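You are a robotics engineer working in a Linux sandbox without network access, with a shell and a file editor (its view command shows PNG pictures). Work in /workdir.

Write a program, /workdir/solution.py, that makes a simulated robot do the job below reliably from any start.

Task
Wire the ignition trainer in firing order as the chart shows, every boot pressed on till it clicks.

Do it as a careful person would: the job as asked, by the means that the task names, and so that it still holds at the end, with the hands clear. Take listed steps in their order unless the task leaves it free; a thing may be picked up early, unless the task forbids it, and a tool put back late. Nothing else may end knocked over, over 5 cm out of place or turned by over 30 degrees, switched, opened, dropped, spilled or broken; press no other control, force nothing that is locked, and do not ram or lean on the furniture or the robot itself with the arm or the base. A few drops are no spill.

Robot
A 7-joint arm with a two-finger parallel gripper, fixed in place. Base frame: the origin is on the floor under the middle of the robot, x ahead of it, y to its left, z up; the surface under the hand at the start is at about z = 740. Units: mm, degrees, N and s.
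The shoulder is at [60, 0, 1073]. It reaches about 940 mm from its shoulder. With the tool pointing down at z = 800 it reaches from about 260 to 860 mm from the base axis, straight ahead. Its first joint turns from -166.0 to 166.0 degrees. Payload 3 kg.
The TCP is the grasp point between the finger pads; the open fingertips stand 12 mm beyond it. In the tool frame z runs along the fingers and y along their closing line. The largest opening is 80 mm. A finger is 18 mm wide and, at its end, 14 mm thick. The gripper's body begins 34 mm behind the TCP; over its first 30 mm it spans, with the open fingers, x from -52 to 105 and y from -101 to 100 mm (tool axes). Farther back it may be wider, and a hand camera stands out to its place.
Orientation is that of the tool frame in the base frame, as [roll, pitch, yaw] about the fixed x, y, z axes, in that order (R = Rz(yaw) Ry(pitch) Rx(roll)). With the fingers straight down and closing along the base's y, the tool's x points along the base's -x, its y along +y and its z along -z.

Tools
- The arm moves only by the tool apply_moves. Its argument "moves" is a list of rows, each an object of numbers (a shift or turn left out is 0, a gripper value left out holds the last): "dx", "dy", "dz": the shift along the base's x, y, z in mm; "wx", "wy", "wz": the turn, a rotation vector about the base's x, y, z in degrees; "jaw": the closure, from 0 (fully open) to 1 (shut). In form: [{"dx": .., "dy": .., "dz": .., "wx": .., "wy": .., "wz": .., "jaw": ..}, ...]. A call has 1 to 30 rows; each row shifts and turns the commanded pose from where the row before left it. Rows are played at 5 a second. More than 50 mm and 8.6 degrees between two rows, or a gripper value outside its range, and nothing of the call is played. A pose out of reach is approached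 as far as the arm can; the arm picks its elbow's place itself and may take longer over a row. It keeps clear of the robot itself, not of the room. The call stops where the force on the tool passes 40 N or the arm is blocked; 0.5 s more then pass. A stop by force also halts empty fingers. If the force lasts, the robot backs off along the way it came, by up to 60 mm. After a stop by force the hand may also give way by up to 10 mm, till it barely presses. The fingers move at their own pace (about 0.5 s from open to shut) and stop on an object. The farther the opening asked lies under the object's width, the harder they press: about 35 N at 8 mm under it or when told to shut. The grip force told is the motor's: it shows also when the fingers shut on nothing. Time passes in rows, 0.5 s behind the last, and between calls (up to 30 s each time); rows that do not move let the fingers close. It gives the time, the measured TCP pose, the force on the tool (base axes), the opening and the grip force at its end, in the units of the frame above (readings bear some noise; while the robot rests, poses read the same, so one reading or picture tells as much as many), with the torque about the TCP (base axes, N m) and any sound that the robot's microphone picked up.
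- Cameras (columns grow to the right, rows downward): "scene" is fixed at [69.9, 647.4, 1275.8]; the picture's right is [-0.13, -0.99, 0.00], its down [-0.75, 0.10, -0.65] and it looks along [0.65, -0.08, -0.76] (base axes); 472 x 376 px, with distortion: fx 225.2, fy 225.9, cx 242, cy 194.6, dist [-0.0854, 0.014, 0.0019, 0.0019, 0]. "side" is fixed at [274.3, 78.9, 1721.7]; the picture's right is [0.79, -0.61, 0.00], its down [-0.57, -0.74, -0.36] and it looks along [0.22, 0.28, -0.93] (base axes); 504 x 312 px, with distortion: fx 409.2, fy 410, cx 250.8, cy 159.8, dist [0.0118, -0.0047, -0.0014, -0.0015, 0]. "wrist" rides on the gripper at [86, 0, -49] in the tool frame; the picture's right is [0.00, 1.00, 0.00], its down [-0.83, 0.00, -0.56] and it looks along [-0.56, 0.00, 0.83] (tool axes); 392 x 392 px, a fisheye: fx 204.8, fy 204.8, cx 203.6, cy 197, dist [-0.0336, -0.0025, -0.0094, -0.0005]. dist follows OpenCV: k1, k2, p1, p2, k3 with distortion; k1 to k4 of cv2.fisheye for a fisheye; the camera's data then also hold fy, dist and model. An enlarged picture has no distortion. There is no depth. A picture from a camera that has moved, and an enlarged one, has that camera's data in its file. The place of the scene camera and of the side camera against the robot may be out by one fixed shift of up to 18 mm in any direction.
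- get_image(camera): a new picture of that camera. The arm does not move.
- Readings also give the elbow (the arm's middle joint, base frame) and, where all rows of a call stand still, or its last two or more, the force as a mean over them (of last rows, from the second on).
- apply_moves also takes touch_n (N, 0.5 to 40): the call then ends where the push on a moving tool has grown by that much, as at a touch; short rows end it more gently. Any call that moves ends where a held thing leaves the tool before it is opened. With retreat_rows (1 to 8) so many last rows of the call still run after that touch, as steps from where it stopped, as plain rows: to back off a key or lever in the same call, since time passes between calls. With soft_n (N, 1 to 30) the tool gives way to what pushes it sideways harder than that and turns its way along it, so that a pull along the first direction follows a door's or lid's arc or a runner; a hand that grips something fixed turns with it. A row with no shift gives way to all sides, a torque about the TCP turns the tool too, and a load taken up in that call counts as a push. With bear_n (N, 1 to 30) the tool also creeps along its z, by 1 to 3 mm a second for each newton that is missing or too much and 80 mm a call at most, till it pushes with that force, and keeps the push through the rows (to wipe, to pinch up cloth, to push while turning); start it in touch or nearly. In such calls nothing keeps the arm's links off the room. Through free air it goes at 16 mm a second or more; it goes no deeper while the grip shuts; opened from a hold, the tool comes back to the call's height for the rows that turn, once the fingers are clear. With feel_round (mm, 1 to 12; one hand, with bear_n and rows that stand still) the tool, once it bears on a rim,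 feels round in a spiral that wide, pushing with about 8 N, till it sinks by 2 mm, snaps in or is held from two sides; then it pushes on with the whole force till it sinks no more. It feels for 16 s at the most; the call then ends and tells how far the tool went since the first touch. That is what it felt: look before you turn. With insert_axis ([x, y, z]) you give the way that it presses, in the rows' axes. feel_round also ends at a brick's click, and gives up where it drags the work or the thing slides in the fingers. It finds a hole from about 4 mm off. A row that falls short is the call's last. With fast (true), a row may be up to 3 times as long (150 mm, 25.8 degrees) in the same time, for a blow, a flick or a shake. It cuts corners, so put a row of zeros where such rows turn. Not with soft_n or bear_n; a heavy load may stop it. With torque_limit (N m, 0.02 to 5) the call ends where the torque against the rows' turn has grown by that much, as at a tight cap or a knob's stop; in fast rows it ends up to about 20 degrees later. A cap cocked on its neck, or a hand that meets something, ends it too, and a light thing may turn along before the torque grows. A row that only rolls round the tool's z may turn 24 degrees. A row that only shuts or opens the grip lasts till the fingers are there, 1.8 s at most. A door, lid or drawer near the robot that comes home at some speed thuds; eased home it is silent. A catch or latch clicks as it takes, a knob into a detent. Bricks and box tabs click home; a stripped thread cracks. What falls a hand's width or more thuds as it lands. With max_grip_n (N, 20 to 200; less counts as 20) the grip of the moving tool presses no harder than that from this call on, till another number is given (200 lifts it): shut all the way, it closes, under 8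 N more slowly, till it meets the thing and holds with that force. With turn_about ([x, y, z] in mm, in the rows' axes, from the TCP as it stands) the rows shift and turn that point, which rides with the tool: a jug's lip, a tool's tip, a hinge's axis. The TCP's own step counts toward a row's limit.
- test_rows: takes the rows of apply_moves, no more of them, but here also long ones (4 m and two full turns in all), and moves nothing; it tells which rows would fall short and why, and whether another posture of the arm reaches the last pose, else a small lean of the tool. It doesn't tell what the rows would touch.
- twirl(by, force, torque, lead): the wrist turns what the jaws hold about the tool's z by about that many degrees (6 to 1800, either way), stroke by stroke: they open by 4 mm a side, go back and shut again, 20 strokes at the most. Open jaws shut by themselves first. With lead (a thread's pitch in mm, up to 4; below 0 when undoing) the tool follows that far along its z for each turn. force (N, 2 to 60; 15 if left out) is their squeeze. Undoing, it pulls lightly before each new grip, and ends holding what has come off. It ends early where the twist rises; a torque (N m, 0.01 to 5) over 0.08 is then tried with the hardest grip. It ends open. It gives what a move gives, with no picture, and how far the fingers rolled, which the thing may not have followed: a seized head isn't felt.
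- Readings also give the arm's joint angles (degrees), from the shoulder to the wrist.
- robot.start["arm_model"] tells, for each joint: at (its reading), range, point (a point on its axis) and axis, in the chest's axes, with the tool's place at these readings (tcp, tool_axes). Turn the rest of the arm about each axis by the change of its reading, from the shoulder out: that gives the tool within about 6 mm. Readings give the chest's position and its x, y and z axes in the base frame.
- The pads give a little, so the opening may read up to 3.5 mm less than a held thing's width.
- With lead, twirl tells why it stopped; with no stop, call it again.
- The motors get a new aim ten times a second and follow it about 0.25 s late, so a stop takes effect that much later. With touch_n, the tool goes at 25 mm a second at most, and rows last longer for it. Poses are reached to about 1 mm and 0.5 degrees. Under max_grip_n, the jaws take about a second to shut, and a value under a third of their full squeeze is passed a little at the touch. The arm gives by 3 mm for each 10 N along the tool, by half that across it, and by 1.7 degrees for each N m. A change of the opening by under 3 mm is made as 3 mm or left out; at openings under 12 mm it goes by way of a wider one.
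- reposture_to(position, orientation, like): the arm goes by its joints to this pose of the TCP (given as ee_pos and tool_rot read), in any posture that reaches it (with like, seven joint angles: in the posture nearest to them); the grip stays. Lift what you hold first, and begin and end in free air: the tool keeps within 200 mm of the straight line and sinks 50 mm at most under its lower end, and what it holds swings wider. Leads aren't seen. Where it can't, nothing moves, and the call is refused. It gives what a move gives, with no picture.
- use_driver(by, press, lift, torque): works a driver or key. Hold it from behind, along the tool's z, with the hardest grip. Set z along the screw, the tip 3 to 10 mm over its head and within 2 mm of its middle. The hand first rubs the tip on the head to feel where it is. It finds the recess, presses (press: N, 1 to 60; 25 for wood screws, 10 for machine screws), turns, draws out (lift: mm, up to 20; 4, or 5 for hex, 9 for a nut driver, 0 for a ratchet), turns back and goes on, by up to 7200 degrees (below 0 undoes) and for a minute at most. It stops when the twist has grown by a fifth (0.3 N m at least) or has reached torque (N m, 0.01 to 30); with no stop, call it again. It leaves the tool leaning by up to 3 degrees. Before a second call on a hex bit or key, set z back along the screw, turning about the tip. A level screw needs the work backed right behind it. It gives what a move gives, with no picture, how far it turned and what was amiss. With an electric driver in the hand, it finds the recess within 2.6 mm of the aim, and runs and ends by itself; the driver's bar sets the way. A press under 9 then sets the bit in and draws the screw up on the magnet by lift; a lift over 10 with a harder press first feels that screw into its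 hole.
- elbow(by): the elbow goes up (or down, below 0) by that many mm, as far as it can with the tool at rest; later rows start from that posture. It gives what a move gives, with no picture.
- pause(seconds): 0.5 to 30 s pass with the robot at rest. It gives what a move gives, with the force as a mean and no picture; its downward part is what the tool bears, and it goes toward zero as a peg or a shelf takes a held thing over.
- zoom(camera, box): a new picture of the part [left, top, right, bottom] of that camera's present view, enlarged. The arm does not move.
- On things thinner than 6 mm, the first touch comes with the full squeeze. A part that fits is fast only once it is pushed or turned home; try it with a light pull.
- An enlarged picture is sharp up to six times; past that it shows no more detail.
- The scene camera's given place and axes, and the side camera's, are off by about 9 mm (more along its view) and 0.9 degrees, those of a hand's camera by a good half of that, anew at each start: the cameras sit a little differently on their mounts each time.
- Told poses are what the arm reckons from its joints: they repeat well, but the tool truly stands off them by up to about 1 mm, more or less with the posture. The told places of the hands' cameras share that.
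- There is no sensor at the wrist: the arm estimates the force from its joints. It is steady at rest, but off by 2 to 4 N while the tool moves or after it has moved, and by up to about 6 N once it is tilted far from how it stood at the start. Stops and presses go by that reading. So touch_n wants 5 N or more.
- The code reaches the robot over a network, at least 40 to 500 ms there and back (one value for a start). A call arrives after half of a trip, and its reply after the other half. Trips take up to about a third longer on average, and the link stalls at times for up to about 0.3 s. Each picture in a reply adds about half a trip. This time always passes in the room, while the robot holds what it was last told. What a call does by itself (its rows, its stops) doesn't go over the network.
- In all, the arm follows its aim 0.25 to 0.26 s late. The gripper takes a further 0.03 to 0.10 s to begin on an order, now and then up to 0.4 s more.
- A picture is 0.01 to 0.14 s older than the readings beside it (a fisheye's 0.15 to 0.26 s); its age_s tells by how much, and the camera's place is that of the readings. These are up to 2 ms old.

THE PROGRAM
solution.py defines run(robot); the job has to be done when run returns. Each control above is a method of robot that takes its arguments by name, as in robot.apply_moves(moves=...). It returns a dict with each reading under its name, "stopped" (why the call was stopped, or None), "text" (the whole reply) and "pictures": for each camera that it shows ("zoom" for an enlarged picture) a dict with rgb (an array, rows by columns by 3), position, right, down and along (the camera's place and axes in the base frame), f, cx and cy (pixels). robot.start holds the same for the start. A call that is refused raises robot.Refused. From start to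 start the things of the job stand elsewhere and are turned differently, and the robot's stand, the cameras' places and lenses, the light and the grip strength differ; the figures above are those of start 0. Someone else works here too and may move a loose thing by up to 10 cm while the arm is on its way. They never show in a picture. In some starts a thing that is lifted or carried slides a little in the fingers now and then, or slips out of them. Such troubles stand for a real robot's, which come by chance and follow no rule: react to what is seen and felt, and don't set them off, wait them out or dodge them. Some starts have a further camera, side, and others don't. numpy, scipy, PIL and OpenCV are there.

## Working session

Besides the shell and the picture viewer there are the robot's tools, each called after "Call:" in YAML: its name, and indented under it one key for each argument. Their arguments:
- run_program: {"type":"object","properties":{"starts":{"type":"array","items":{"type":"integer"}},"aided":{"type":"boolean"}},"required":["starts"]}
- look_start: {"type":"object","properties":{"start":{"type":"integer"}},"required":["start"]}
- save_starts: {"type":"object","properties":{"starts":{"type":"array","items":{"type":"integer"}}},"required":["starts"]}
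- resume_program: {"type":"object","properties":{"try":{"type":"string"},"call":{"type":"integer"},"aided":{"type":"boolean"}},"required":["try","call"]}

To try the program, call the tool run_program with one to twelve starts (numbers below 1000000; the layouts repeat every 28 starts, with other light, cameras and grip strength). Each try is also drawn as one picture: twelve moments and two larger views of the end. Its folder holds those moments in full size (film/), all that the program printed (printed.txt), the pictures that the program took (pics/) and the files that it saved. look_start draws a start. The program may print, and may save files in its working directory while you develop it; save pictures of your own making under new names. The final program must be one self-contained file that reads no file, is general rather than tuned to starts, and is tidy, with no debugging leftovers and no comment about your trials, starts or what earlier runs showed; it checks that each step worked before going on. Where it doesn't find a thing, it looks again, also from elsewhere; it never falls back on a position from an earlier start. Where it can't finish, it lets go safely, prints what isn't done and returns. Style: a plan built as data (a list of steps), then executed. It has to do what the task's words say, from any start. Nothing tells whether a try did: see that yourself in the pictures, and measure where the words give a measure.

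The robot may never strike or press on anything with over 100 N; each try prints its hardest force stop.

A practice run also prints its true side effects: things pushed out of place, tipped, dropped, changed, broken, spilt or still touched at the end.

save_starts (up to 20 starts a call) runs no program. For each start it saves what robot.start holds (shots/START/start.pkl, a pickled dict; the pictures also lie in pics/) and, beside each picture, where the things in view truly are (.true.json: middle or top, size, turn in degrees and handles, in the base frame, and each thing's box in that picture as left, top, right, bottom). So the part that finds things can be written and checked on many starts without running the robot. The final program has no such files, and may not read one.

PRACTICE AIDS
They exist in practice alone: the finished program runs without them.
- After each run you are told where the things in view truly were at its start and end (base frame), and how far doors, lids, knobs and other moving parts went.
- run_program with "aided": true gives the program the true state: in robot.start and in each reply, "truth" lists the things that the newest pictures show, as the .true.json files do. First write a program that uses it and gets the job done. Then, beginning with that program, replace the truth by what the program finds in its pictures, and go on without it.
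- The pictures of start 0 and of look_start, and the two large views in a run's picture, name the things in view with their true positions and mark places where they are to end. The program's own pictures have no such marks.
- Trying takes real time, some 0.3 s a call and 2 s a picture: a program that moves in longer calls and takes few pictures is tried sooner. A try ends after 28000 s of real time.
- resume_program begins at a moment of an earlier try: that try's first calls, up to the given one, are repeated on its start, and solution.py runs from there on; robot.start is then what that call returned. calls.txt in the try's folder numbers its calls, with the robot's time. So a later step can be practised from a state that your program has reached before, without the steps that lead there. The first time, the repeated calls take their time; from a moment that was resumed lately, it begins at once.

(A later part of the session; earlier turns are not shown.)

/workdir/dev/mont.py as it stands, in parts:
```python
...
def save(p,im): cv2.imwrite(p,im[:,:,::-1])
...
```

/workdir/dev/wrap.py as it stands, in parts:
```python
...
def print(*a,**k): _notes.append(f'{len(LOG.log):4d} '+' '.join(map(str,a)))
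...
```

View /workdir/runs/053_start70001/film.png

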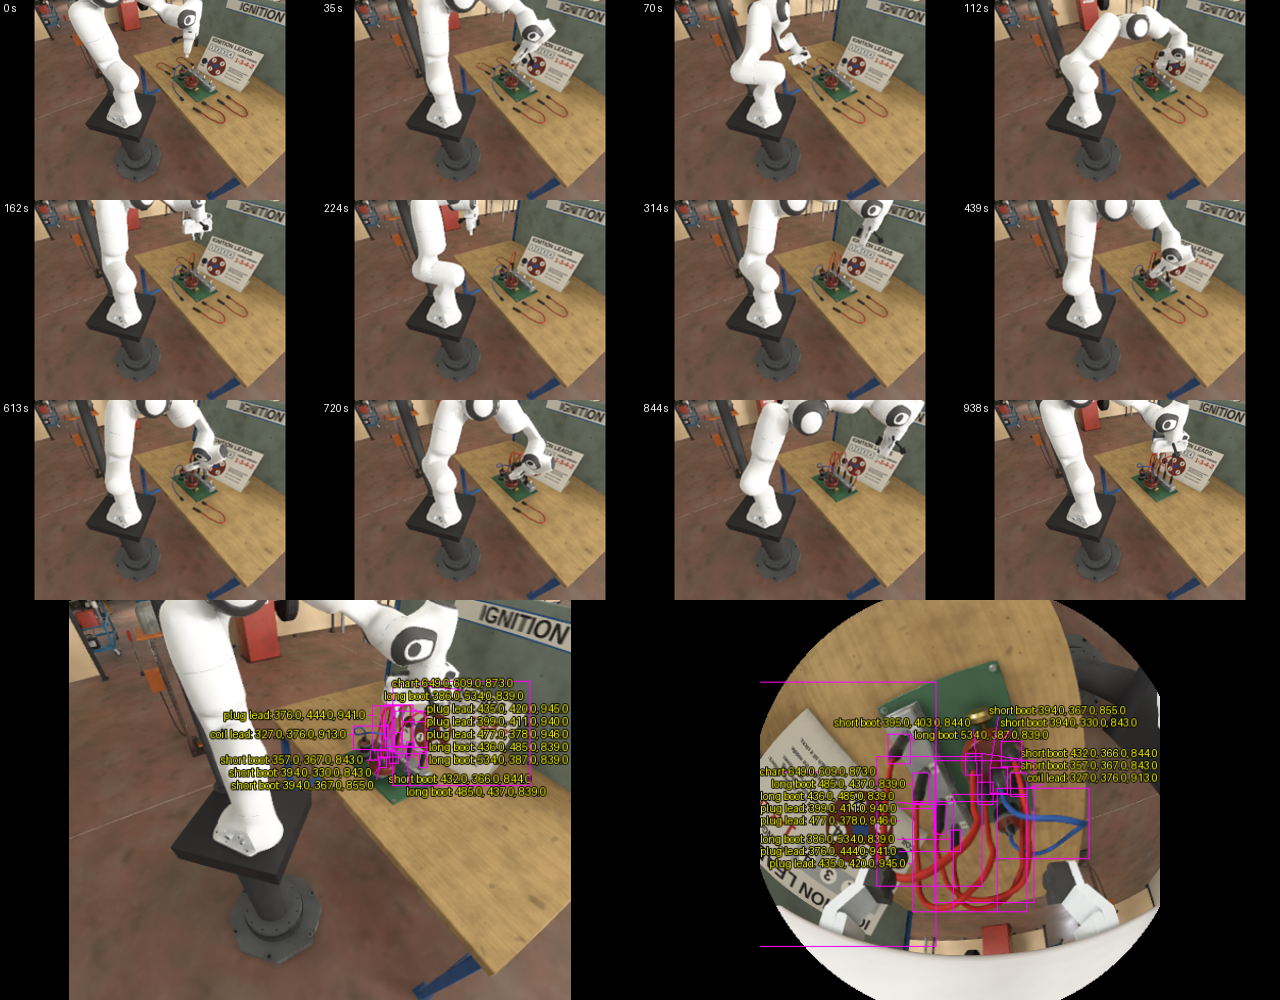

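```bash
cd /workdir; d=runs/053_start70001; ls $d/pics | grep png | tr '\n' ' ' | cut -c1-1500; echo; python - <<'E'
import re
L=[l.split() for l in open('/workdir/runs/053_start70001/calls.txt')]
m={'apply_moves':'m','zoom':'Z','pause':'','reposture_to':'R'}
s=''
for l in L:
    s+=m.get(l[3],'?')
    if l[3]=='zoom': s+=f'({l[0]})'
print(s)
E
```

```text
000_scene.png 000_side.png 000_wrist.png 002_zoom.png 004_zoom.png 008_zoom.png 012_zoom.png 016_zoom.png 019_zoom.png 023_zoom.png 027_zoom.png 031_zoom.png 035_zoom.png 042_zoom.png 047_zoom.png 052_zoom.png 059_zoom.png 073_zoom.png 077_zoom.png 080_zoom.png 108_zoom.png 112_zoom.png 117_zoom.png 120_zoom.png 131_zoom.png 135_zoom.png 138_zoom.png 147_zoom.png 165_zoom.png 169_zoom.png 175_zoom.png 180_zoom.png 193_zoom.png 196_zoom.png 200_zoom.png 222_zoom.png 227_zoom.png 231_zoom.png 235_zoom.png 245_zoom.png 248_zoom.png 251_zoom.png 267_zoom.png 271_zoom.png 276_zoom.png 280_zoom.png 285_zoom.png 290_zoom.png 295_zoom.png 298_zoom.png 308_zoom.png 311_zoom.png 314_zoom.png 331_zoom.png 335_zoom.png 341_zoom.png 346_zoom.png 358_zoom.png 361_zoom.png 364_zoom.png 386_zoom.png 391_zoom.png 395_zoom.png 398_zoom.png 407_zoom.png 411_zoom.png 414_zoom.png 422_zoom.png 439_zoom.png 444_zoom.png 449_zoom.png 456_zoom.png 463_zoom.png 466_zoom.png 469_zoom.png 477_zoom.png 494_zoom.png 498_zoom.png 504_zoom.png 509_zoom.png 521_zoom.png 524_zoom.png 527_zoom.png 548_zoom.png 552_zoom.png 556_zoom.png 560_zoom.png 569_zoom.png 572_zoom.png 575_zoom.png 593_zoom.png 597_zoom.png 601_zoom.png 607_zoom.png 

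mZ(2)Z(4)mZ(7)mZ(10)mZ(13)mZ(16)mZ(19)mZ(22)mZ(25)mZ(28)mmRmZ(34)mmZ(38)mmZ(42)mmmZ(47)mmmmmmmmmZ(58)mZ(61)mZ(64)mmmmmmmmmmmmmmmmmmRmZ(86)mmZ(90)mmZ(94)mZ(97)mmmmmmmZ(106)mZ(109)mZ(112)mmmmmmZ(120)mmmmmmmmmmmRmZ(135)mmZ(139)mRmZ(144)mmmZ(149)mmmmmmmmmZ(160)mZ(163)mZ(166)mmmmmmmmmmmmmmmmmmZ(186)mRmZ(191)mmZ(195)mZ(198)mmmmmmmZ(207)mZ(210)mZ(213)mmmmmmmmmmmRmZ(228)mmZ(232)mmZ(236)mmZ(240)mmmZ(245)mRmZ(250)mmZ(254)mZ(257)mmmmmmmZ(266)mZ(269)mZ(272)mmmmmmmmmmmmmmZ(288)mmZ(292)mRmZ(297)mmmZ(302)mmmmmmmmmZ(313)mZ(316)mZ(319)mmmmmmmmmmmmmmmmmRmZ(340)mmZ(344)mmZ(348)mZ(351)mmmmmmmZ(360)mZ(363)mZ(366)mmmmmmZ(374)mmmmmmmmmmmmRmZ(390)mRmZ(395)mRmZ(400)mmRmZ(406)mmmmmZ(413)mZ(416)mZ(419)mmmmmmZ(427)mmmmmmmmmmmmRmZ(443)mmZ(447)mRmZ(452)mmmZ(457)mmmmmmmmmZ(468)mZ(471)mZ(474)mmmmmmmmmmmmmmmmmmZ(494)mmZ(498)mmZ(502)mRZ(506)mmmmmmmZ(515)mZ(518)mZ(521)mmmmmmmmmmmmmRmZ(538)mmZ(542)mmZ(546)mRmZ(551)
```

```bash
cd /workdir; d=runs/053_start70001; sed -n 184,275p $d/calls.txt | awk '{printf "%s:%s%s ", $1,$2,substr($4,1,1)}'; echo; python - <<'E'
from PIL import Image
import glob
fs=[f'/workdir/runs/053_start70001/pics/{n}_zoom.png' for n in '222 227 231 235 245 248 251 267 271 276 280 285 290 295 298 308'.split()]
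W=300
im=Image.new('RGB',(4*W,4*W))
for i,f in enumerate(fs): im.paste(Image.open(f).resize((W,W)),(i%4*W,i//4*W))
im.save('/workdir/view/a.png')
E
```

```text
184:314.8a 185:316.0p 186:316.2z 187:318.4a 188:320.2r 189:321.3a 190:322.7p 191:322.9z 192:325.1a 193:326.3a 194:327.5p 195:327.7z 196:330.1a 197:331.3p 198:331.5z 199:335.2a 200:338.0a 201:340.5a 202:343.6a 203:344.7a 204:346.2a 205:348.1a 206:349.4p 207:349.5z 208:351.6a 209:352.9p 210:353.1z 211:355.3a 212:356.5p 213:356.7z 214:358.5a 215:360.0a 216:361.1a 217:363.4a 218:364.6a 219:365.7a 220:366.8a 221:372.8a 222:374.3a 223:381.1a 224:382.8a 225:384.3r 226:385.4a 227:386.6p 228:386.8z 229:389.2a 230:390.3a 231:391.5p 232:391.7z 233:393.9a 234:395.1a 235:396.3p 236:396.5z 237:399.1a 238:400.2a 239:401.4p 240:401.6z 241:403.4a 242:405.5a 243:406.6a 244:407.9p 245:408.1z 246:410.4a 247:412.0r 248:413.1a 249:414.4p 250:414.6z 251:416.9a 252:418.0a 253:419.2p 254:419.4z 255:421.8a 256:423.0p 257:423.2z 258:425.8a 259:428.5a 260:430.8a 261:433.9a 262:435.0a 263:436.2a 264:437.9a 265:439.1p 266:439.4z 267:441.3a 268:442.5p 269:442.7z 270:444.4a 271:445.6p 272:445.8z 273:447.6a 274:449.5a 275:451.0a 
```

View /workdir/view/a.png

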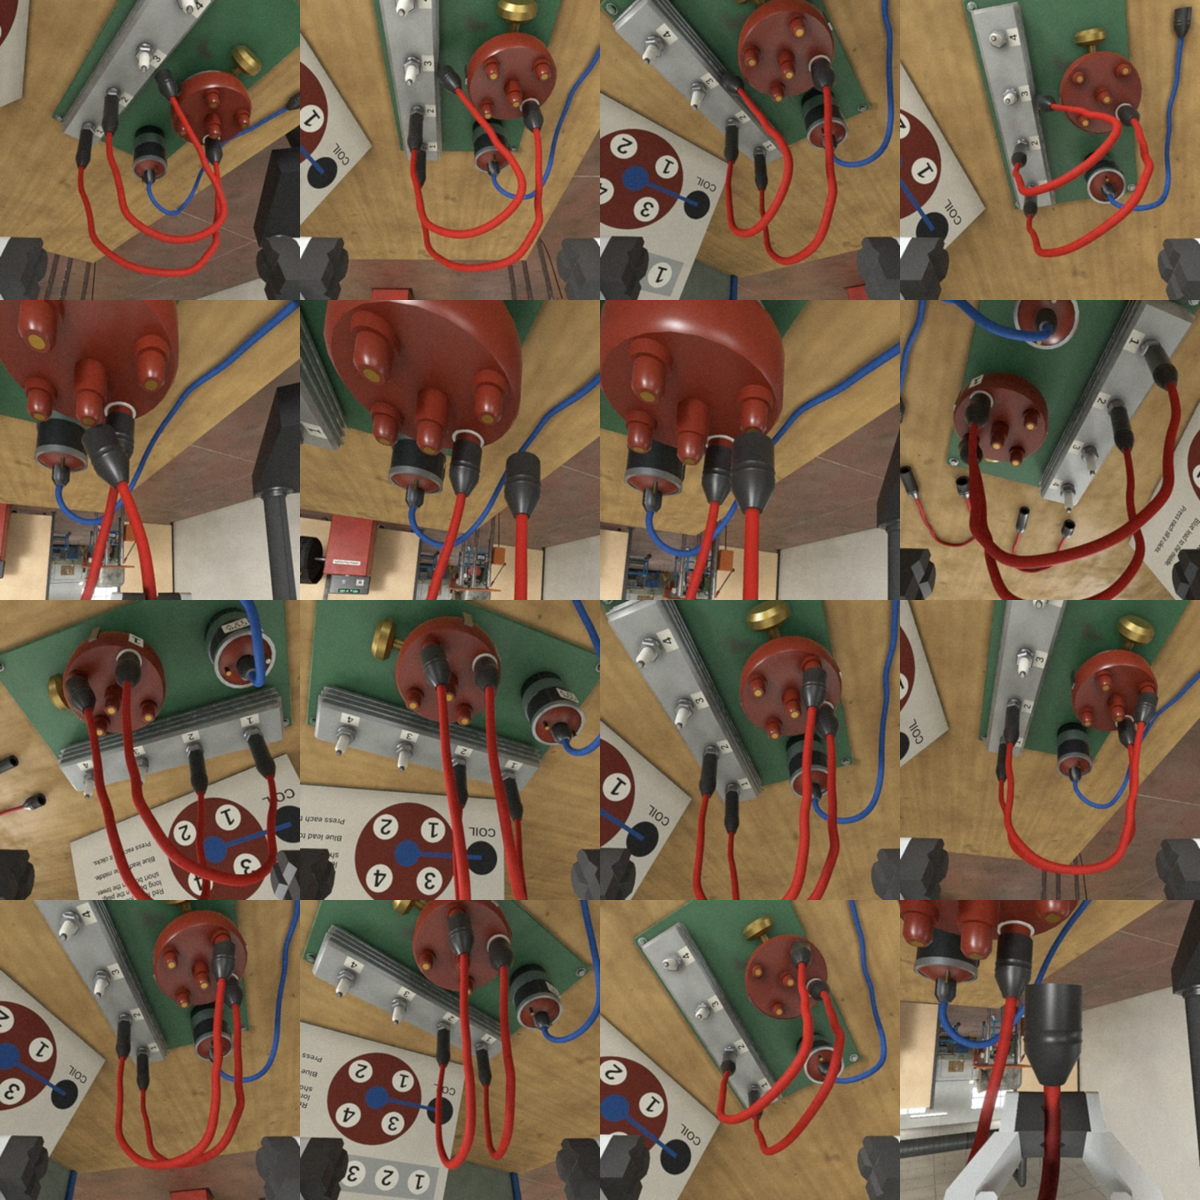

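Call:
run_program:
  starts: [80037,80066,80095,80124,80153,80182,80211,80240,80269,80298,80327,80356]

```text
start 80037: the program ran to its end; ended at 833 s after 493 calls; force stops 0; side effects: none; picture: runs/054_start80037/film.png
truly, at the start (base frame, mm): plug lead middle [211.0, 563.0, 745.0]; long boot middle [302.0, 490.0, 749.0], turned 75.0 degrees; short boot middle [319.0, 573.0, 751.0], turned -142.0 degrees; plug lead middle [674.0, 39.0, 745.0]; long boot middle [590.0, 120.0, 749.0], turned -178.0 degrees; short boot middle [669.0, 149.0, 751.0], turned 32.0 degrees; plug lead middle [416.0, 697.0, 745.0]; long boot middle [401.0, 580.0, 749.0], turned 16.0 degrees; short boot middle [481.0, 608.0, 751.0], turned 159.0 degrees; plug lead middle [854.0, 194.0, 745.0]; long boot middle [749.0, 246.0, 749.0], turned -160.0 degrees; short boot middle [816.0, 297.0, 751.0], turned 49.0 degrees; coil lead middle [369.0, 366.0, 806.0]; short boot middle [431.0, 260.0, 751.0], turned 39.0 degrees
truly, at the end (base frame, mm): plug lead middle [510.0, 372.0, 941.0]; long boot middle [542.0, 450.0, 839.0], turned 159.0 degrees; short boot middle [500.0, 295.0, 843.0], turned 164.0 degrees; plug lead middle [583.0, 342.0, 946.0]; long boot middle [641.0, 351.0, 839.0], turned 180.0 degrees; short boot middle [538.0, 331.0, 844.0], turned 119.0 degrees; plug lead middle [484.0, 408.0, 941.0]; long boot middle [492.0, 499.0, 839.0], turned 169.0 degrees; short boot middle [464.0, 331.0, 842.0], turned 174.0 degrees; plug lead middle [539.0, 386.0, 946.0]; long boot middle [591.0, 401.0, 840.0], turned -174.0 degrees; short boot middle [501.0, 368.0, 844.0], turned 139.0 degrees; coil lead middle [442.0, 349.0, 926.0]; short boot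 middle [501.0, 331.0, 854.0], turned 164.0 degrees; chart middle [776.0, 548.0, 873.0], turned -45.0 degrees
All nine boots clicked and were seen on their posts.

start 80066: the program ran to its end; ended at 992 s after 515 calls; force stops 0; side effects: none; picture: runs/054_start80066/film.png
truly, at the start (base frame, mm): plug lead middle [189.0, 595.0, 745.0]; long boot middle [196.0, 478.0, 749.0], turned 27.0 degrees; short boot middle [269.0, 520.0, 751.0], turned 170.0 degrees; plug lead middle [525.0, 40.0, 745.0]; long boot middle [464.0, 139.0, 749.0], turned 39.0 degrees; short boot middle [548.0, 146.0, 751.0], turned 17.0 degrees; plug lead middle [331.0, 722.0, 745.0]; long boot middle [388.0, 619.0, 749.0], turned 53.0 degrees; short boot middle [435.0, 689.0, 751.0], turned -164.0 degrees; plug lead middle [752.0, 244.0, 745.0]; long boot middle [636.0, 234.0, 749.0], turned -129.0 degrees; short boot middle [667.0, 312.0, 751.0], turned 81.0 degrees; coil lead middle [324.0, 329.0, 802.0]; short boot middle [405.0, 203.0, 751.0], turned 53.0 degrees; chart middle [742.0, 486.0, 873.0], turned -47.0 degrees
truly, at the end (base frame, mm): plug lead middle [413.0, 410.0, 942.0]; long boot middle [422.0, 499.0, 841.0], turned 159.0 degrees; short boot middle [393.0, 332.0, 843.0], turned 171.0 degrees; plug lead middle [512.0, 343.0, 946.0]; long boot middle [570.0, 352.0, 841.0], turned -169.0 degrees; short boot middle [468.0, 331.0, 843.0], turned 120.0 degrees; plug lead middle [438.0, 373.0, 942.0]; long boot middle [471.0, 450.0, 839.0], turned 165.0 degrees; short boot middle [429.0, 295.0, 843.0], turned 167.0 degrees; plug lead middle [469.0, 388.0, 945.0]; long boot middle [520.0, 402.0, 839.0], turned -169.0 degrees; short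 boot middle [431.0, 368.0, 844.0], turned 136.0 degrees; coil lead middle [366.0, 339.0, 913.0]; short boot middle [430.0, 331.0, 856.0], turned 153.0 degrees; chart middle [742.0, 486.0, 873.0], turned -47.0 degrees
All nine boots clicked and were seen on their posts.

start 80095: the program ran to its end; ended at 773 s after 497 calls; force stops 0; side effects: none; picture: runs/054_start80095/film.png
truly, at the start (base frame, mm): plug lead middle [172.0, 421.0, 745.0]; long boot middle [259.0, 342.0, 749.0], turned 71.0 degrees; short boot middle [281.0, 423.0, 751.0], turned -146.0 degrees; plug lead middle [751.0, 37.0, 745.0]; long boot middle [634.0, 27.0, 749.0], turned -129.0 degrees; short boot middle [665.0, 105.0, 751.0], turned 81.0 degrees; plug lead middle [319.0, 610.0, 745.0]; long boot middle [385.0, 514.0, 749.0], turned 58.0 degrees; short boot middle [426.0, 587.0, 751.0], turned -159.0 degrees; plug lead middle [850.0, 100.0, 745.0]; long boot middle [745.0, 151.0, 749.0], turned -160.0 degrees; short boot middle [812.0, 202.0, 751.0], turned 50.0 degrees; coil lead middle [383.0, 265.0, 803.0]; short boot middle [446.0, 133.0, 751.0], turned 42.0 degrees
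truly, at the end (base frame, mm): plug lead middle [481.0, 338.0, 942.0]; long boot middle [492.0, 428.0, 841.0], turned 168.0 degrees; short boot middle [464.0, 261.0, 843.0], turned 176.0 degrees; plug lead middle [540.0, 315.0, 945.0]; long boot middle [591.0, 331.0, 839.0], turned -169.0 degrees; short boot middle [501.0, 297.0, 843.0], turned 135.0 degrees; plug lead middle [504.0, 302.0, 940.0]; long boot middle [542.0, 379.0, 839.0], turned 170.0 degrees; short boot middle [500.0, 224.0, 843.0], turned 172.0 degrees; plug lead middle [583.0, 268.0, 945.0]; long boot middle [640.0, 281.0, 840.0], turned -179.0 degrees; short boot middle [538.0, 259.0, 843.0], turned 121.0 degrees; coil lead middle [435.0, 270.0, 916.0]; short boot middle [500.0, 260.0, 854.0], turned 154.0 degrees; chart middle [765.0, 497.0, 873.0], turned -43.0 degrees
All nine boots clicked and were seen on their posts.

start 80124: the program ran to its end; ended at 839 s after 512 calls; force stops 0; side effects: none; picture: runs/054_start80124/film.png
truly, at the start (base frame, mm): plug lead middle [221.0, 641.0, 745.0]; long boot middle [164.0, 538.0, 749.0], turned 174.0 degrees; short boot middle [273.0, 536.0, 751.0], turned -180.0 degrees; plug lead middle [623.0, 155.0, 745.0]; long boot middle [516.0, 200.0, 749.0], turned -157.0 degrees; short boot middle [580.0, 255.0, 751.0], turned 53.0 degrees; plug lead middle [237.0, 679.0, 748.0]; long boot middle [337.0, 640.0, 750.0], turned 64.0 degrees; short boot middle [338.0, 668.0, 751.0], turned 64.0 degrees; plug lead middle [761.0, 263.0, 745.0]; long boot middle [664.0, 328.0, 749.0], turned -168.0 degrees; short boot middle [738.0, 369.0, 751.0], turned 41.0 degrees; coil lead middle [269.0, 391.0, 805.0]; short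 boot middle [340.0, 282.0, 751.0], turned 48.0 degrees
truly, at the end (base frame, mm): plug lead middle [378.0, 448.0, 942.0]; long boot middle [387.0, 534.0, 840.0], turned -170.0 degrees; short boot middle [358.0, 367.0, 844.0], turned 163.0 degrees; plug lead middle [479.0, 376.0, 945.0]; long boot middle [535.0, 387.0, 839.0], turned -166.0 degrees; short boot middle [432.0, 366.0, 843.0], turned 123.0 degrees; plug lead middle [404.0, 409.0, 942.0]; long boot middle [436.0, 485.0, 839.0], turned 161.0 degrees; short boot middle [394.0, 330.0, 843.0], turned 167.0 degrees; plug lead middle [435.0, 422.0, 946.0]; long boot middle [485.0, 437.0, 840.0], turned -166.0 degrees; short boot middle [395.0, 403.0, 844.0], turned 133.0 degrees; coil lead middle [335.0, 381.0, 922.0]; short boot middle [395.0, 367.0, 855.0], turned 159.0 degrees; chart middle [550.0, 645.0, 873.0], turned -45.0 degrees
All nine boots clicked and were seen on their posts.

start 80153: the program ran to its end; ended at 775 s after 489 calls; force stops 0; side effects: none; picture: runs/054_start80153/film.png
truly, at the start (base frame, mm): plug lead middle [183.0, 568.0, 745.0]; long boot middle [223.0, 458.0, 749.0], turned 43.0 degrees; short boot middle [281.0, 519.0, 751.0], turned -174.0 degrees; plug lead middle [744.0, 138.0, 745.0]; long boot middle [630.0, 113.0, 749.0], turned -122.0 degrees; short boot middle [651.0, 195.0, 751.0], turned 88.0 degrees; plug lead middle [423.0, 741.0, 745.0]; long boot middle [452.0, 627.0, 749.0], turned 38.0 degrees; short boot middle [516.0, 683.0, 751.0], turned -179.0 degrees; plug lead middle [831.0, 215.0, 745.0]; long boot middle [718.0, 246.0, 749.0], turned -149.0 degrees; short boot middle [775.0, 308.0, 751.0], turned 60.0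 degrees; coil lead middle [372.0, 361.0, 806.0]; short boot middle [441.0, 256.0, 751.0], turned 42.0 degrees
truly, at the end (base frame, mm): plug lead middle [480.0, 410.0, 942.0]; long boot middle [492.0, 499.0, 839.0], turned 168.0 degrees; short boot middle [463.0, 332.0, 844.0], turned 173.0 degrees; plug lead middle [582.0, 341.0, 945.0]; long boot middle [640.0, 352.0, 840.0], turned -177.0 degrees; short boot middle [538.0, 331.0, 843.0], turned 123.0 degrees; plug lead middle [510.0, 372.0, 942.0]; long boot middle [542.0, 450.0, 839.0], turned 158.0 degrees; short boot middle [500.0, 296.0, 844.0], turned 170.0 degrees; plug lead middle [539.0, 386.0, 945.0]; long boot middle [591.0, 401.0, 839.0], turned -175.0 degrees; short boot middle [501.0, 368.0, 842.0], turned 138.0 degrees; coil lead middle [442.0, 348.0, 926.0]; short boot middle [501.0, 331.0, 855.0], turned 164.0 degrees; chart middle [777.0, 552.0, 873.0], turned -31.0 degrees
All nine boots clicked and were seen on their posts.

start 80182: the program ran to its end; ended at 956 s after 498 calls; force stops 0; side effects: none; picture: runs/054_start80182/film.png
truly, at the start (base frame, mm): plug lead middle [148.0, 464.0, 745.0]; long boot middle [244.0, 397.0, 749.0], turned 78.0 degrees; short boot middle [256.0, 480.0, 751.0], turned -139.0 degrees; plug lead middle [675.0, 46.0, 745.0]; long boot middle [587.0, 123.0, 749.0], turned -175.0 degrees; short boot middle [665.0, 155.0, 751.0], turned 34.0 degrees; plug lead middle [308.0, 614.0, 745.0]; long boot middle [333.0, 499.0, 749.0], turned 36.0 degrees; short boot middle [399.0, 553.0, 751.0], turned 179.0 degrees; plug lead middle [809.0, 204.0, 745.0]; long boot middle [694.0, 228.0, 749.0], turned -146.0 degrees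; short boot middle [747.0, 294.0, 751.0], turned 64.0 degrees; coil lead middle [353.0, 292.0, 802.0]; short boot middle [422.0, 159.0, 751.0], turned 52.0 degrees
truly, at the end (base frame, mm): plug lead middle [447.0, 373.0, 941.0]; long boot middle [457.0, 463.0, 839.0], turned 169.0 degrees; short boot middle [428.0, 297.0, 843.0], turned 173.0 degrees; plug lead middle [549.0, 306.0, 945.0]; long boot middle [605.0, 316.0, 839.0], turned -168.0 degrees; short boot middle [503.0, 295.0, 843.0], turned 118.0 degrees; plug lead middle [472.0, 338.0, 941.0]; long boot middle [506.0, 415.0, 839.0], turned 159.0 degrees; short boot middle [464.0, 260.0, 843.0], turned 169.0 degrees; plug lead middle [503.0, 353.0, 946.0]; long boot middle [555.0, 367.0, 841.0], turned -163.0 degrees; short boot middle [465.0, 333.0, 844.0], turned 134.0 degrees; coil lead middle [400.0, 302.0, 910.0]; short boot middle [465.0, 296.0, 855.0], turned 153.0 degrees; chart middle [757.0, 493.0, 873.0], turned -43.0 degrees
All nine boots clicked and were seen on their posts.

start 80211: the program ran to its end; ended at 963 s after 506 calls; force stops 0; side effects: none; picture: runs/054_start80211/film.png
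truly, at the start (base frame, mm): plug lead middle [288.0, 533.0, 745.0]; long boot middle [286.0, 416.0, 749.0], turned 22.0 degrees; short boot middle [362.0, 452.0, 751.0], turned 165.0 degrees; plug lead middle [748.0, 36.0, 745.0]; long boot middle [633.0, 58.0, 749.0], turned -145.0 degrees; short boot middle [685.0, 124.0, 751.0], turned 65.0 degrees; plug lead middle [373.0, 622.0, 745.0]; long boot middle [458.0, 541.0, 749.0], turned 70.0 degrees; short boot middle [482.0, 622.0, 751.0], turned -147.0 degrees; plug lead middle [852.0, 94.0, 745.0]; long boot middle [741.0, 131.0, 749.0], turned -152.0 degrees; short boot middle [800.0, 190.0, 751.0], turned 57.0 degrees; coil lead middle [380.0, 280.0, 805.0]; short boot middle [455.0, 169.0, 751.0], turned 46.0 degrees
truly, at the end (base frame, mm): plug lead middle [506.0, 302.0, 940.0]; long boot middle [542.0, 379.0, 839.0], turned 180.0 degrees; short boot middle [500.0, 224.0, 843.0], turned 172.0 degrees; plug lead middle [540.0, 315.0, 946.0]; long boot middle [591.0, 331.0, 839.0], turned -168.0 degrees; short boot middle [501.0, 297.0, 844.0], turned 135.0 degrees; plug lead middle [481.0, 338.0, 942.0]; long boot middle [492.0, 428.0, 839.0], turned 170.0 degrees; short boot middle [463.0, 261.0, 844.0], turned 180.0 degrees; plug lead middle [581.0, 273.0, 945.0]; long boot middle [640.0, 281.0, 839.0], turned -170.0 degrees; short boot middle [538.0, 260.0, 843.0], turned 122.0 degrees; coil lead middle [439.0, 276.0, 923.0]; short boot middle [500.0, 260.0, 856.0], turned 160.0 degrees; chart middle [808.0, 455.0, 873.0], turned -57.0 degrees
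All nine boots clicked and were seen on their posts.

start 80240: the program ran to its end; ended at 865 s after 505 calls; force stops 0; side effects: none; picture: runs/054_start80240/film.png
truly, at the start (base frame, mm): plug lead middle [136.0, 459.0, 745.0]; long boot middle [148.0, 343.0, 749.0], turned 29.0 degrees; short boot middle [219.0, 388.0, 751.0], turned 172.0 degrees; plug lead middle [587.0, -48.0, 745.0]; long boot middle [482.0, 5.0, 749.0], turned -161.0 degrees; short boot middle [550.0, 55.0, 751.0], turned 49.0 degrees; plug lead middle [265.0, 618.0, 745.0]; long boot middle [288.0, 503.0, 749.0], turned 35.0 degrees; short boot middle [354.0, 555.0, 751.0], turned 178.0 degrees; plug lead middle [716.0, 106.0, 745.0]; long boot middle [601.0, 84.0, 749.0], turned -123.0 degrees; short boot middle [624.0, 165.0, 751.0], turned 87.0 degrees; coil lead middle [326.0, 260.0, 802.0]; short boot middle [403.0, 129.0, 751.0], turned 46.0 degrees
truly, at the end (base frame, mm): plug lead middle [425.0, 311.0, 922.0]; long boot middle [471.0, 379.0, 840.0], turned 167.0 degrees; short boot middle [431.0, 222.0, 843.0], turned 166.0 degrees; plug lead middle [479.0, 298.0, 941.0]; long boot middle [521.0, 331.0, 839.0], turned -168.0 degrees; short boot middle [430.0, 297.0, 842.0], turned 136.0 degrees; plug lead middle [411.0, 337.0, 942.0]; long boot middle [422.0, 428.0, 840.0], turned 162.0 degrees; short boot middle [394.0, 260.0, 843.0], turned 174.0 degrees; plug lead middle [511.0, 280.0, 944.0]; long boot middle [570.0, 281.0, 839.0], turned -168.0 degrees; short boot middle [467.0, 260.0, 842.0], turned 121.0 degrees; coil lead middle [357.0, 269.0, 909.0]; short boot middle [429.0, 261.0, 855.0], turned 147.0 degrees; chart middle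 [661.0, 558.0, 873.0], turned -66.0 degrees
All nine boots clicked and were seen on their posts.

start 80269: the program ran to its end; ended at 812 s after 492 calls; force stops 0; side effects: none; picture: runs/054_start80269/film.png
truly, at the start (base frame, mm): plug lead middle [269.0, 417.0, 745.0]; long boot middle [351.0, 334.0, 749.0], turned 68.0 degrees; short boot middle [378.0, 414.0, 751.0], turned -149.0 degrees; plug lead middle [824.0, 86.0, 745.0]; long boot middle [708.0, 71.0, 749.0], turned 81.0 degrees; short boot middle [735.0, 151.0, 751.0], turned 89.0 degrees; plug lead middle [455.0, 636.0, 745.0]; long boot middle [465.0, 519.0, 749.0], turned 29.0 degrees; short boot middle [537.0, 563.0, 751.0], turned 172.0 degrees; plug lead middle [879.0, 78.0, 747.0]; long boot middle [829.0, 179.0, 750.0], turned -157.0 degrees; short boot middle [891.0, 184.0, 751.0], turned -165.0 degrees; coil lead middle [455.0, 260.0, 802.0]; short boot middle [520.0, 127.0, 751.0], turned 48.0 degrees
truly, at the end (base frame, mm): plug lead middle [578.0, 301.0, 941.0]; long boot middle [612.0, 379.0, 839.0], turned 152.0 degrees; short boot middle [570.0, 225.0, 843.0], turned 168.0 degrees; plug lead middle [611.0, 314.0, 946.0]; long boot middle [661.0, 331.0, 840.0], turned 169.0 degrees; short boot middle [572.0, 297.0, 843.0], turned 136.0 degrees; plug lead middle [554.0, 339.0, 942.0]; long boot middle [563.0, 428.0, 839.0], turned 163.0 degrees; short boot middle [534.0, 261.0, 844.0], turned 172.0 degrees; plug lead middle [653.0, 271.0, 946.0]; long boot middle [711.0, 281.0, 841.0], turned 161.0 degrees; short boot middle [608.0, 260.0, 843.0], turned 121.0 degrees; coil lead middle [506.0, 269.0, 914.0]; short boot middle [571.0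, 261.0, 856.0], turned 151.0 degrees; chart middle [757.0, 596.0, 873.0], turned -50.0 degrees
All nine boots clicked and were seen on their posts.

start 80298: the program ran to its end; ended at 980 s after 509 calls; force stops 0; side effects: none; picture: runs/054_start80298/film.png
truly, at the start (base frame, mm): plug lead middle [56.0, 472.0, 745.0]; long boot middle [136.0, 387.0, 749.0], turned 67.0 degrees; short boot middle [165.0, 466.0, 751.0], turned -150.0 degrees; plug lead middle [555.0, 25.0, 745.0]; long boot middle [442.0, 55.0, 749.0], turned -149.0 degrees; short boot middle [498.0, 118.0, 751.0], turned 61.0 degrees; plug lead middle [212.0, 624.0, 745.0]; long boot middle [305.0, 552.0, 749.0], turned 76.0 degrees; short boot middle [321.0, 635.0, 751.0], turned -141.0 degrees; plug lead middle [727.0, 179.0, 745.0]; long boot middle [612.0, 199.0, 749.0], turned -144.0 degrees; short boot middle [662.0, 267.0, 751.0], turned 66.0 degrees; coil lead middle [286.0, 293.0, 802.0]; short boot middle [362.0, 164.0, 751.0], turned 52.0 degrees
truly, at the end (base frame, mm): plug lead middle [404.0, 338.0, 943.0]; long boot middle [436.0, 414.0, 841.0], turned 167.0 degrees; short boot middle [393.0, 260.0, 844.0], turned 169.0 degrees; plug lead middle [435.0, 350.0, 945.0]; long boot middle [485.0, 366.0, 839.0], turned -166.0 degrees; short boot middle [395.0, 333.0, 843.0], turned 136.0 degrees; plug lead middle [375.0, 376.0, 942.0]; long boot middle [386.0, 464.0, 839.0], turned 163.0 degrees; short boot middle [357.0, 296.0, 844.0], turned 168.0 degrees; plug lead middle [478.0, 305.0, 945.0]; long boot middle [535.0, 316.0, 839.0], turned -164.0 degrees; short boot middle [432.0, 295.0, 844.0], turned 120.0 degrees; coil lead middle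 [331.0, 301.0, 909.0]; short boot middle [395.0, 296.0, 856.0], turned 154.0 degrees; chart middle [616.0, 599.0, 873.0], turned -46.0 degrees
All nine boots clicked and were seen on their posts.

start 80327: the program ran to its end; ended at 866 s after 483 calls; force stops 0; side effects: none; picture: runs/054_start80327/film.png
truly, at the start (base frame, mm): plug lead middle [164.0, 553.0, 745.0]; long boot middle [251.0, 475.0, 749.0], turned 72.0 degrees; short boot middle [273.0, 556.0, 751.0], turned -145.0 degrees; plug lead middle [653.0, 77.0, 745.0]; long boot middle [540.0, 105.0, 749.0], turned -148.0 degrees; short boot middle [595.0, 169.0, 751.0], turned 62.0 degrees; plug lead middle [381.0, 744.0, 745.0]; long boot middle [466.0, 664.0, 749.0], turned 70.0 degrees; short boot middle [490.0, 744.0, 751.0], turned -147.0 degrees; plug lead middle [765.0, 198.0, 745.0]; long boot middle [684.0, 283.0, 749.0], turned 179.0 degrees; short boot middle [765.0, 307.0, 751.0], turned 29.0 degrees; coil lead middle [333.0, 393.0, 806.0]; short boot middle [390.0, 276.0, 751.0], turned 38.0 degrees
truly, at the end (base frame, mm): plug lead middle [448.0, 441.0, 941.0]; long boot middle [457.0, 534.0, 840.0], turned 160.0 degrees; short boot middle [428.0, 367.0, 842.0], turned 171.0 degrees; plug lead middle [502.0, 425.0, 944.0]; long boot middle [556.0, 437.0, 839.0], turned -165.0 degrees; short boot middle [465.0, 404.0, 842.0], turned 142.0 degrees; plug lead middle [472.0, 409.0, 940.0]; long boot middle [506.0, 485.0, 839.0], turned 168.0 degrees; short boot middle [465.0, 330.0, 843.0], turned 168.0 degrees; plug lead middle [546.0, 377.0, 945.0]; long boot middle [605.0, 387.0, 839.0], turned -178.0 degrees; short boot middle [502.0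, 366.0, 842.0], turned 119.0 degrees; coil lead middle [402.0, 379.0, 920.0]; short boot middle [466.0, 366.0, 855.0], turned 160.0 degrees; chart middle [767.0, 513.0, 873.0], turned -44.0 degrees
All nine boots clicked and were seen on their posts.

start 80356: the program ran to its end; ended at 835 s after 489 calls; force stops 0; side effects: none; picture: runs/054_start80356/film.png
truly, at the start (base frame, mm): plug lead middle [119.0, 523.0, 745.0]; long boot middle [216.0, 457.0, 749.0], turned 79.0 degrees; short boot middle [227.0, 541.0, 751.0], turned -138.0 degrees; plug lead middle [665.0, 119.0, 745.0]; long boot middle [569.0, 186.0, 749.0], turned -169.0 degrees; short boot middle [643.0, 226.0, 751.0], turned 41.0 degrees; plug lead middle [331.0, 722.0, 745.0]; long boot middle [315.0, 606.0, 749.0], turned 15.0 degrees; short boot middle [395.0, 633.0, 751.0], turned 158.0 degrees; plug lead middle [816.0, 285.0, 745.0]; long boot middle [707.0, 328.0, 749.0], turned -155.0 degrees; short boot middle [770.0, 384.0, 751.0], turned 54.0 degrees; coil lead middle [342.0, 387.0, 805.0]; short boot middle [407.0, 268.0, 751.0], turned 40.0 degrees
truly, at the end (base frame, mm): plug lead middle [474.0, 409.0, 941.0]; long boot middle [506.0, 485.0, 840.0], turned 168.0 degrees; short boot middle [465.0, 330.0, 842.0], turned 167.0 degrees; plug lead middle [548.0, 376.0, 946.0]; long boot middle [605.0, 387.0, 839.0], turned -172.0 degrees; short boot middle [503.0, 366.0, 844.0], turned 118.0 degrees; plug lead middle [447.0, 443.0, 941.0]; long boot middle [457.0, 534.0, 839.0], turned 165.0 degrees; short boot middle [428.0, 367.0, 843.0], turned 170.0 degrees; plug lead middle [503.0, 422.0, 945.0]; long boot middle [555.0, 437.0,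 839.0], turned -168.0 degrees; short boot middle [466.0, 403.0, 842.0], turned 137.0 degrees; coil lead middle [404.0, 380.0, 922.0]; short boot middle [466.0, 366.0, 855.0], turned 161.0 degrees; chart middle [766.0, 586.0, 873.0], turned -49.0 degrees
All nine boots clicked and were seen on their posts.
```

```bash
cd /workdir; cmp solution.py dev/final_053.py && cmp solution.py runs/054_start80356/solution.py && echo unchanged; grep -n -E "open\(|pickle|truth|# dev|\.tag|import " solution.py; cat runs/05[34]_*/printed.txt | sort | uniq -c
```

```text
unchanged
7:from collections import Counter, namedtuple
8:from contextlib import suppress
9:from functools import lru_cache
10:from itertools import takewhile
12:import cv2
13:import numpy as np
14:from scipy.optimize import least_squares
15:from scipy.spatial.transform import Rotation
     24 All nine boots clicked and were seen on their posts.
      1 setback: the cable slipped out
```

Call:
run_program:
  starts: [80385,80414,80443,80472]

```text
start 80385: the program ran to its end; ended at 776 s after 511 calls; force stops 0; side effects: none; picture: runs/055_start80385/film.png
truly, at the start (base frame, mm): plug lead middle [163.0, 555.0, 745.0]; long boot middle [231.0, 460.0, 749.0], turned 59.0 degrees; short boot middle [271.0, 534.0, 751.0], turned -158.0 degrees; plug lead middle [680.0, 73.0, 745.0]; long boot middle [596.0, 153.0, 749.0], turned -178.0 degrees; short boot middle [675.0, 182.0, 751.0], turned 32.0 degrees; plug lead middle [255.0, 694.0, 745.0]; long boot middle [315.0, 593.0, 749.0], turned 54.0 degrees; short boot middle [360.0, 664.0, 751.0], turned -163.0 degrees; plug lead middle [791.0, 241.0, 745.0]; long boot middle [679.0, 275.0, 749.0], turned -151.0 degrees; short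 boot middle [737.0, 336.0, 751.0], turned 59.0 degrees; coil lead middle [323.0, 390.0, 805.0]; short boot middle [368.0, 268.0, 751.0], turned 43.0 degrees
truly, at the end (base frame, mm): plug lead middle [447.0, 444.0, 942.0]; long boot middle [457.0, 534.0, 839.0], turned 163.0 degrees; short boot middle [428.0, 367.0, 843.0], turned 172.0 degrees; plug lead middle [547.0, 379.0, 946.0]; long boot middle [605.0, 387.0, 841.0], turned -178.0 degrees; short boot middle [503.0, 366.0, 844.0], turned 111.0 degrees; plug lead middle [472.0, 409.0, 941.0]; long boot middle [506.0, 485.0, 839.0], turned 161.0 degrees; short boot middle [464.0, 330.0, 843.0], turned 165.0 degrees; plug lead middle [504.0, 421.0, 946.0]; long boot middle [555.0, 437.0, 841.0], turned -169.0 degrees; short boot middle [466.0, 403.0, 843.0], turned 135.0 degrees; coil lead middle [402.0, 378.0, 919.0]; short boot middle [465.0, 367.0, 854.0], turned 151.0 degrees; chart middle [665.0, 631.0, 873.0], turned -44.0 degrees
All nine boots clicked and were seen on their posts.

start 80414: the program ran to its end; ended at 881 s after 495 calls; force stops 0; side effects: none; picture: runs/055_start80414/film.png
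truly, at the start (base frame, mm): plug lead middle [202.0, 494.0, 745.0]; long boot middle [242.0, 383.0, 749.0], turned 43.0 degrees; short boot middle [300.0, 445.0, 751.0], turned -174.0 degrees; plug lead middle [655.0, 55.0, 745.0]; long boot middle [552.0, 111.0, 749.0], turned -162.0 degrees; short boot middle [621.0, 159.0, 751.0], turned 47.0 degrees; plug lead middle [372.0, 685.0, 745.0]; long boot middle [362.0, 568.0, 749.0], turned 19.0 degrees; short boot middle [440.0, 599.0, 751.0], turned 162.0 degrees; plug lead middle [856.0, 197.0, 745.0]; long boot middle [748.0, 243.0, 749.0], turned -157.0 degrees; short boot middle [813.0, 297.0, 751.0], turned 52.0 degrees; coil lead middle [361.0, 347.0, 804.0]; short boot middle [412.0, 226.0, 751.0], turned 53.0 degrees
truly, at the end (base frame, mm): plug lead middle [481.0, 409.0, 941.0]; long boot middle [492.0, 499.0, 839.0], turned 169.0 degrees; short boot middle [463.0, 332.0, 843.0], turned 176.0 degrees; plug lead middle [540.0, 386.0, 946.0]; long boot middle [590.0, 402.0, 840.0], turned -170.0 degrees; short boot middle [501.0, 368.0, 843.0], turned 139.0 degrees; plug lead middle [509.0, 373.0, 941.0]; long boot middle [542.0, 450.0, 839.0], turned 165.0 degrees; short boot middle [500.0, 295.0, 843.0], turned 165.0 degrees; plug lead middle [583.0, 343.0, 945.0]; long boot middle [640.0, 352.0, 840.0], turned 175.0 degrees; short boot middle [538.0, 331.0, 843.0], turned 117.0 degrees; coil lead middle [436.0, 334.0, 901.0]; short boot middle [501.0, 331.0, 854.0], turned 147.0 degrees; chart middle [688.0, 607.0, 873.0], turned -37.0 degrees
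All nine boots clicked and were seen on their posts.

start 80443: the program ran to its end; ended at 788 s after 498 calls; force stops 0; side effects: none; picture: runs/055_start80443/film.png
truly, at the start (base frame, mm): plug lead middle [140.0, 592.0, 745.0]; long boot middle [230.0, 516.0, 749.0], turned 73.0 degrees; short boot middle [250.0, 598.0, 751.0], turned -144.0 degrees; plug lead middle [632.0, 77.0, 745.0]; long boot middle [519.0, 110.0, 749.0], turned -150.0 degrees; short boot middle [577.0, 171.0, 751.0], turned 60.0 degrees; plug lead middle [319.0, 678.0, 745.0]; long boot middle [417.0, 614.0, 749.0], turned 80.0 degrees; short boot middle [426.0, 698.0, 751.0], turned -137.0 degrees; plug lead middle [709.0, 166.0, 745.0]; long boot middle [637.0, 258.0, 749.0], turned 174.0 degrees; short boot middle [720.0, 275.0, 751.0], turned 24.0 degrees; coil lead middle [316.0, 333.0, 802.0]; short boot middle [383.0, 200.0, 751.0], turned 43.0 degrees
truly, at the end (base frame, mm): plug lead middle [406.0, 407.0, 941.0]; long boot middle [422.0, 499.0, 839.0], turned -180.0 degrees; short boot middle [393.0, 332.0, 843.0], turned -174.0 degrees; plug lead middle [469.0, 385.0, 945.0]; long boot middle [520.0, 402.0, 839.0], turned -174.0 degrees; short boot middle [430.0, 368.0, 844.0], turned 136.0 degrees; plug lead middle [432.0, 382.0, 937.0]; long boot middle [471.0, 450.0, 839.0], turned 178.0 degrees; short boot middle [429.0, 295.0, 843.0], turned 162.0 degrees; plug lead middle [512.0, 343.0, 945.0]; long boot middle [570.0, 351.0, 839.0], turned -168.0 degrees; short boot middle [467.0, 331.0, 844.0], turned 118.0 degrees; coil lead middle [360.0, 340.0, 911.0]; short boot middle [429.0, 331.0, 854.0], turned 150.0 degrees; chart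 middle [739.0, 538.0, 873.0], turned -38.0 degrees
All nine boots clicked and were seen on their posts.

start 80472: the program ran to its end; ended at 769 s after 497 calls; force stops 0; side effects: none; picture: runs/055_start80472/film.png
truly, at the start (base frame, mm): plug lead middle [171.0, 555.0, 745.0]; long boot middle [251.0, 469.0, 749.0], turned 66.0 degrees; short boot middle [281.0, 548.0, 751.0], turned -151.0 degrees; plug lead middle [622.0, 78.0, 745.0]; long boot middle [514.0, 123.0, 749.0], turned -157.0 degrees; short boot middle [578.0, 178.0, 751.0], turned 53.0 degrees; plug lead middle [257.0, 671.0, 745.0]; long boot middle [345.0, 594.0, 749.0], turned 72.0 degrees; short boot middle [366.0, 675.0, 751.0], turned -145.0 degrees; plug lead middle [736.0, 164.0, 745.0]; long boot middle [623.0, 195.0, 749.0], turned -150.0 degrees; short boot middle [680.0, 258.0, 751.0], turned 60.0 degrees; coil lead middle [349.0, 379.0, 804.0]; short boot middle [415.0, 250.0, 751.0], turned -144.0 degrees
truly, at the end (base frame, mm): plug lead middle [472.0, 408.0, 941.0]; long boot middle [506.0, 485.0, 839.0], turned 161.0 degrees; short boot middle [464.0, 331.0, 843.0], turned 166.0 degrees; plug lead middle [505.0, 422.0, 946.0]; long boot middle [555.0, 437.0, 840.0], turned -169.0 degrees; short boot middle [466.0, 403.0, 844.0], turned 134.0 degrees; plug lead middle [447.0, 445.0, 941.0]; long boot middle [457.0, 534.0, 839.0], turned 168.0 degrees; short boot middle [428.0, 367.0, 843.0], turned 178.0 degrees; plug lead middle [547.0, 377.0, 946.0]; long boot middle [605.0, 387.0, 839.0], turned -175.0 degrees; short boot middle [502.0, 366.0, 844.0], turned 118.0 degrees; coil lead middle [402.0, 380.0, 920.0]; short boot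 middle [465.0, 367.0, 855.0], turned 157.0 degrees; chart middle [703.0, 591.0, 873.0], turned -47.0 degrees
All nine boots clicked and were seen on their posts.
```

```bash
cd /workdir; cmp solution.py runs/055_start80472/solution.py && cmp solution.py runs/053_start70001/solution.py && echo "solution.py is the file that was tried"; cat runs/05[345]_*/printed.txt | sort | uniq -c
```

```text
solution.py is the file that was tried
     28 All nine boots clicked and were seen on their posts.
      1 setback: the cable slipped out
```

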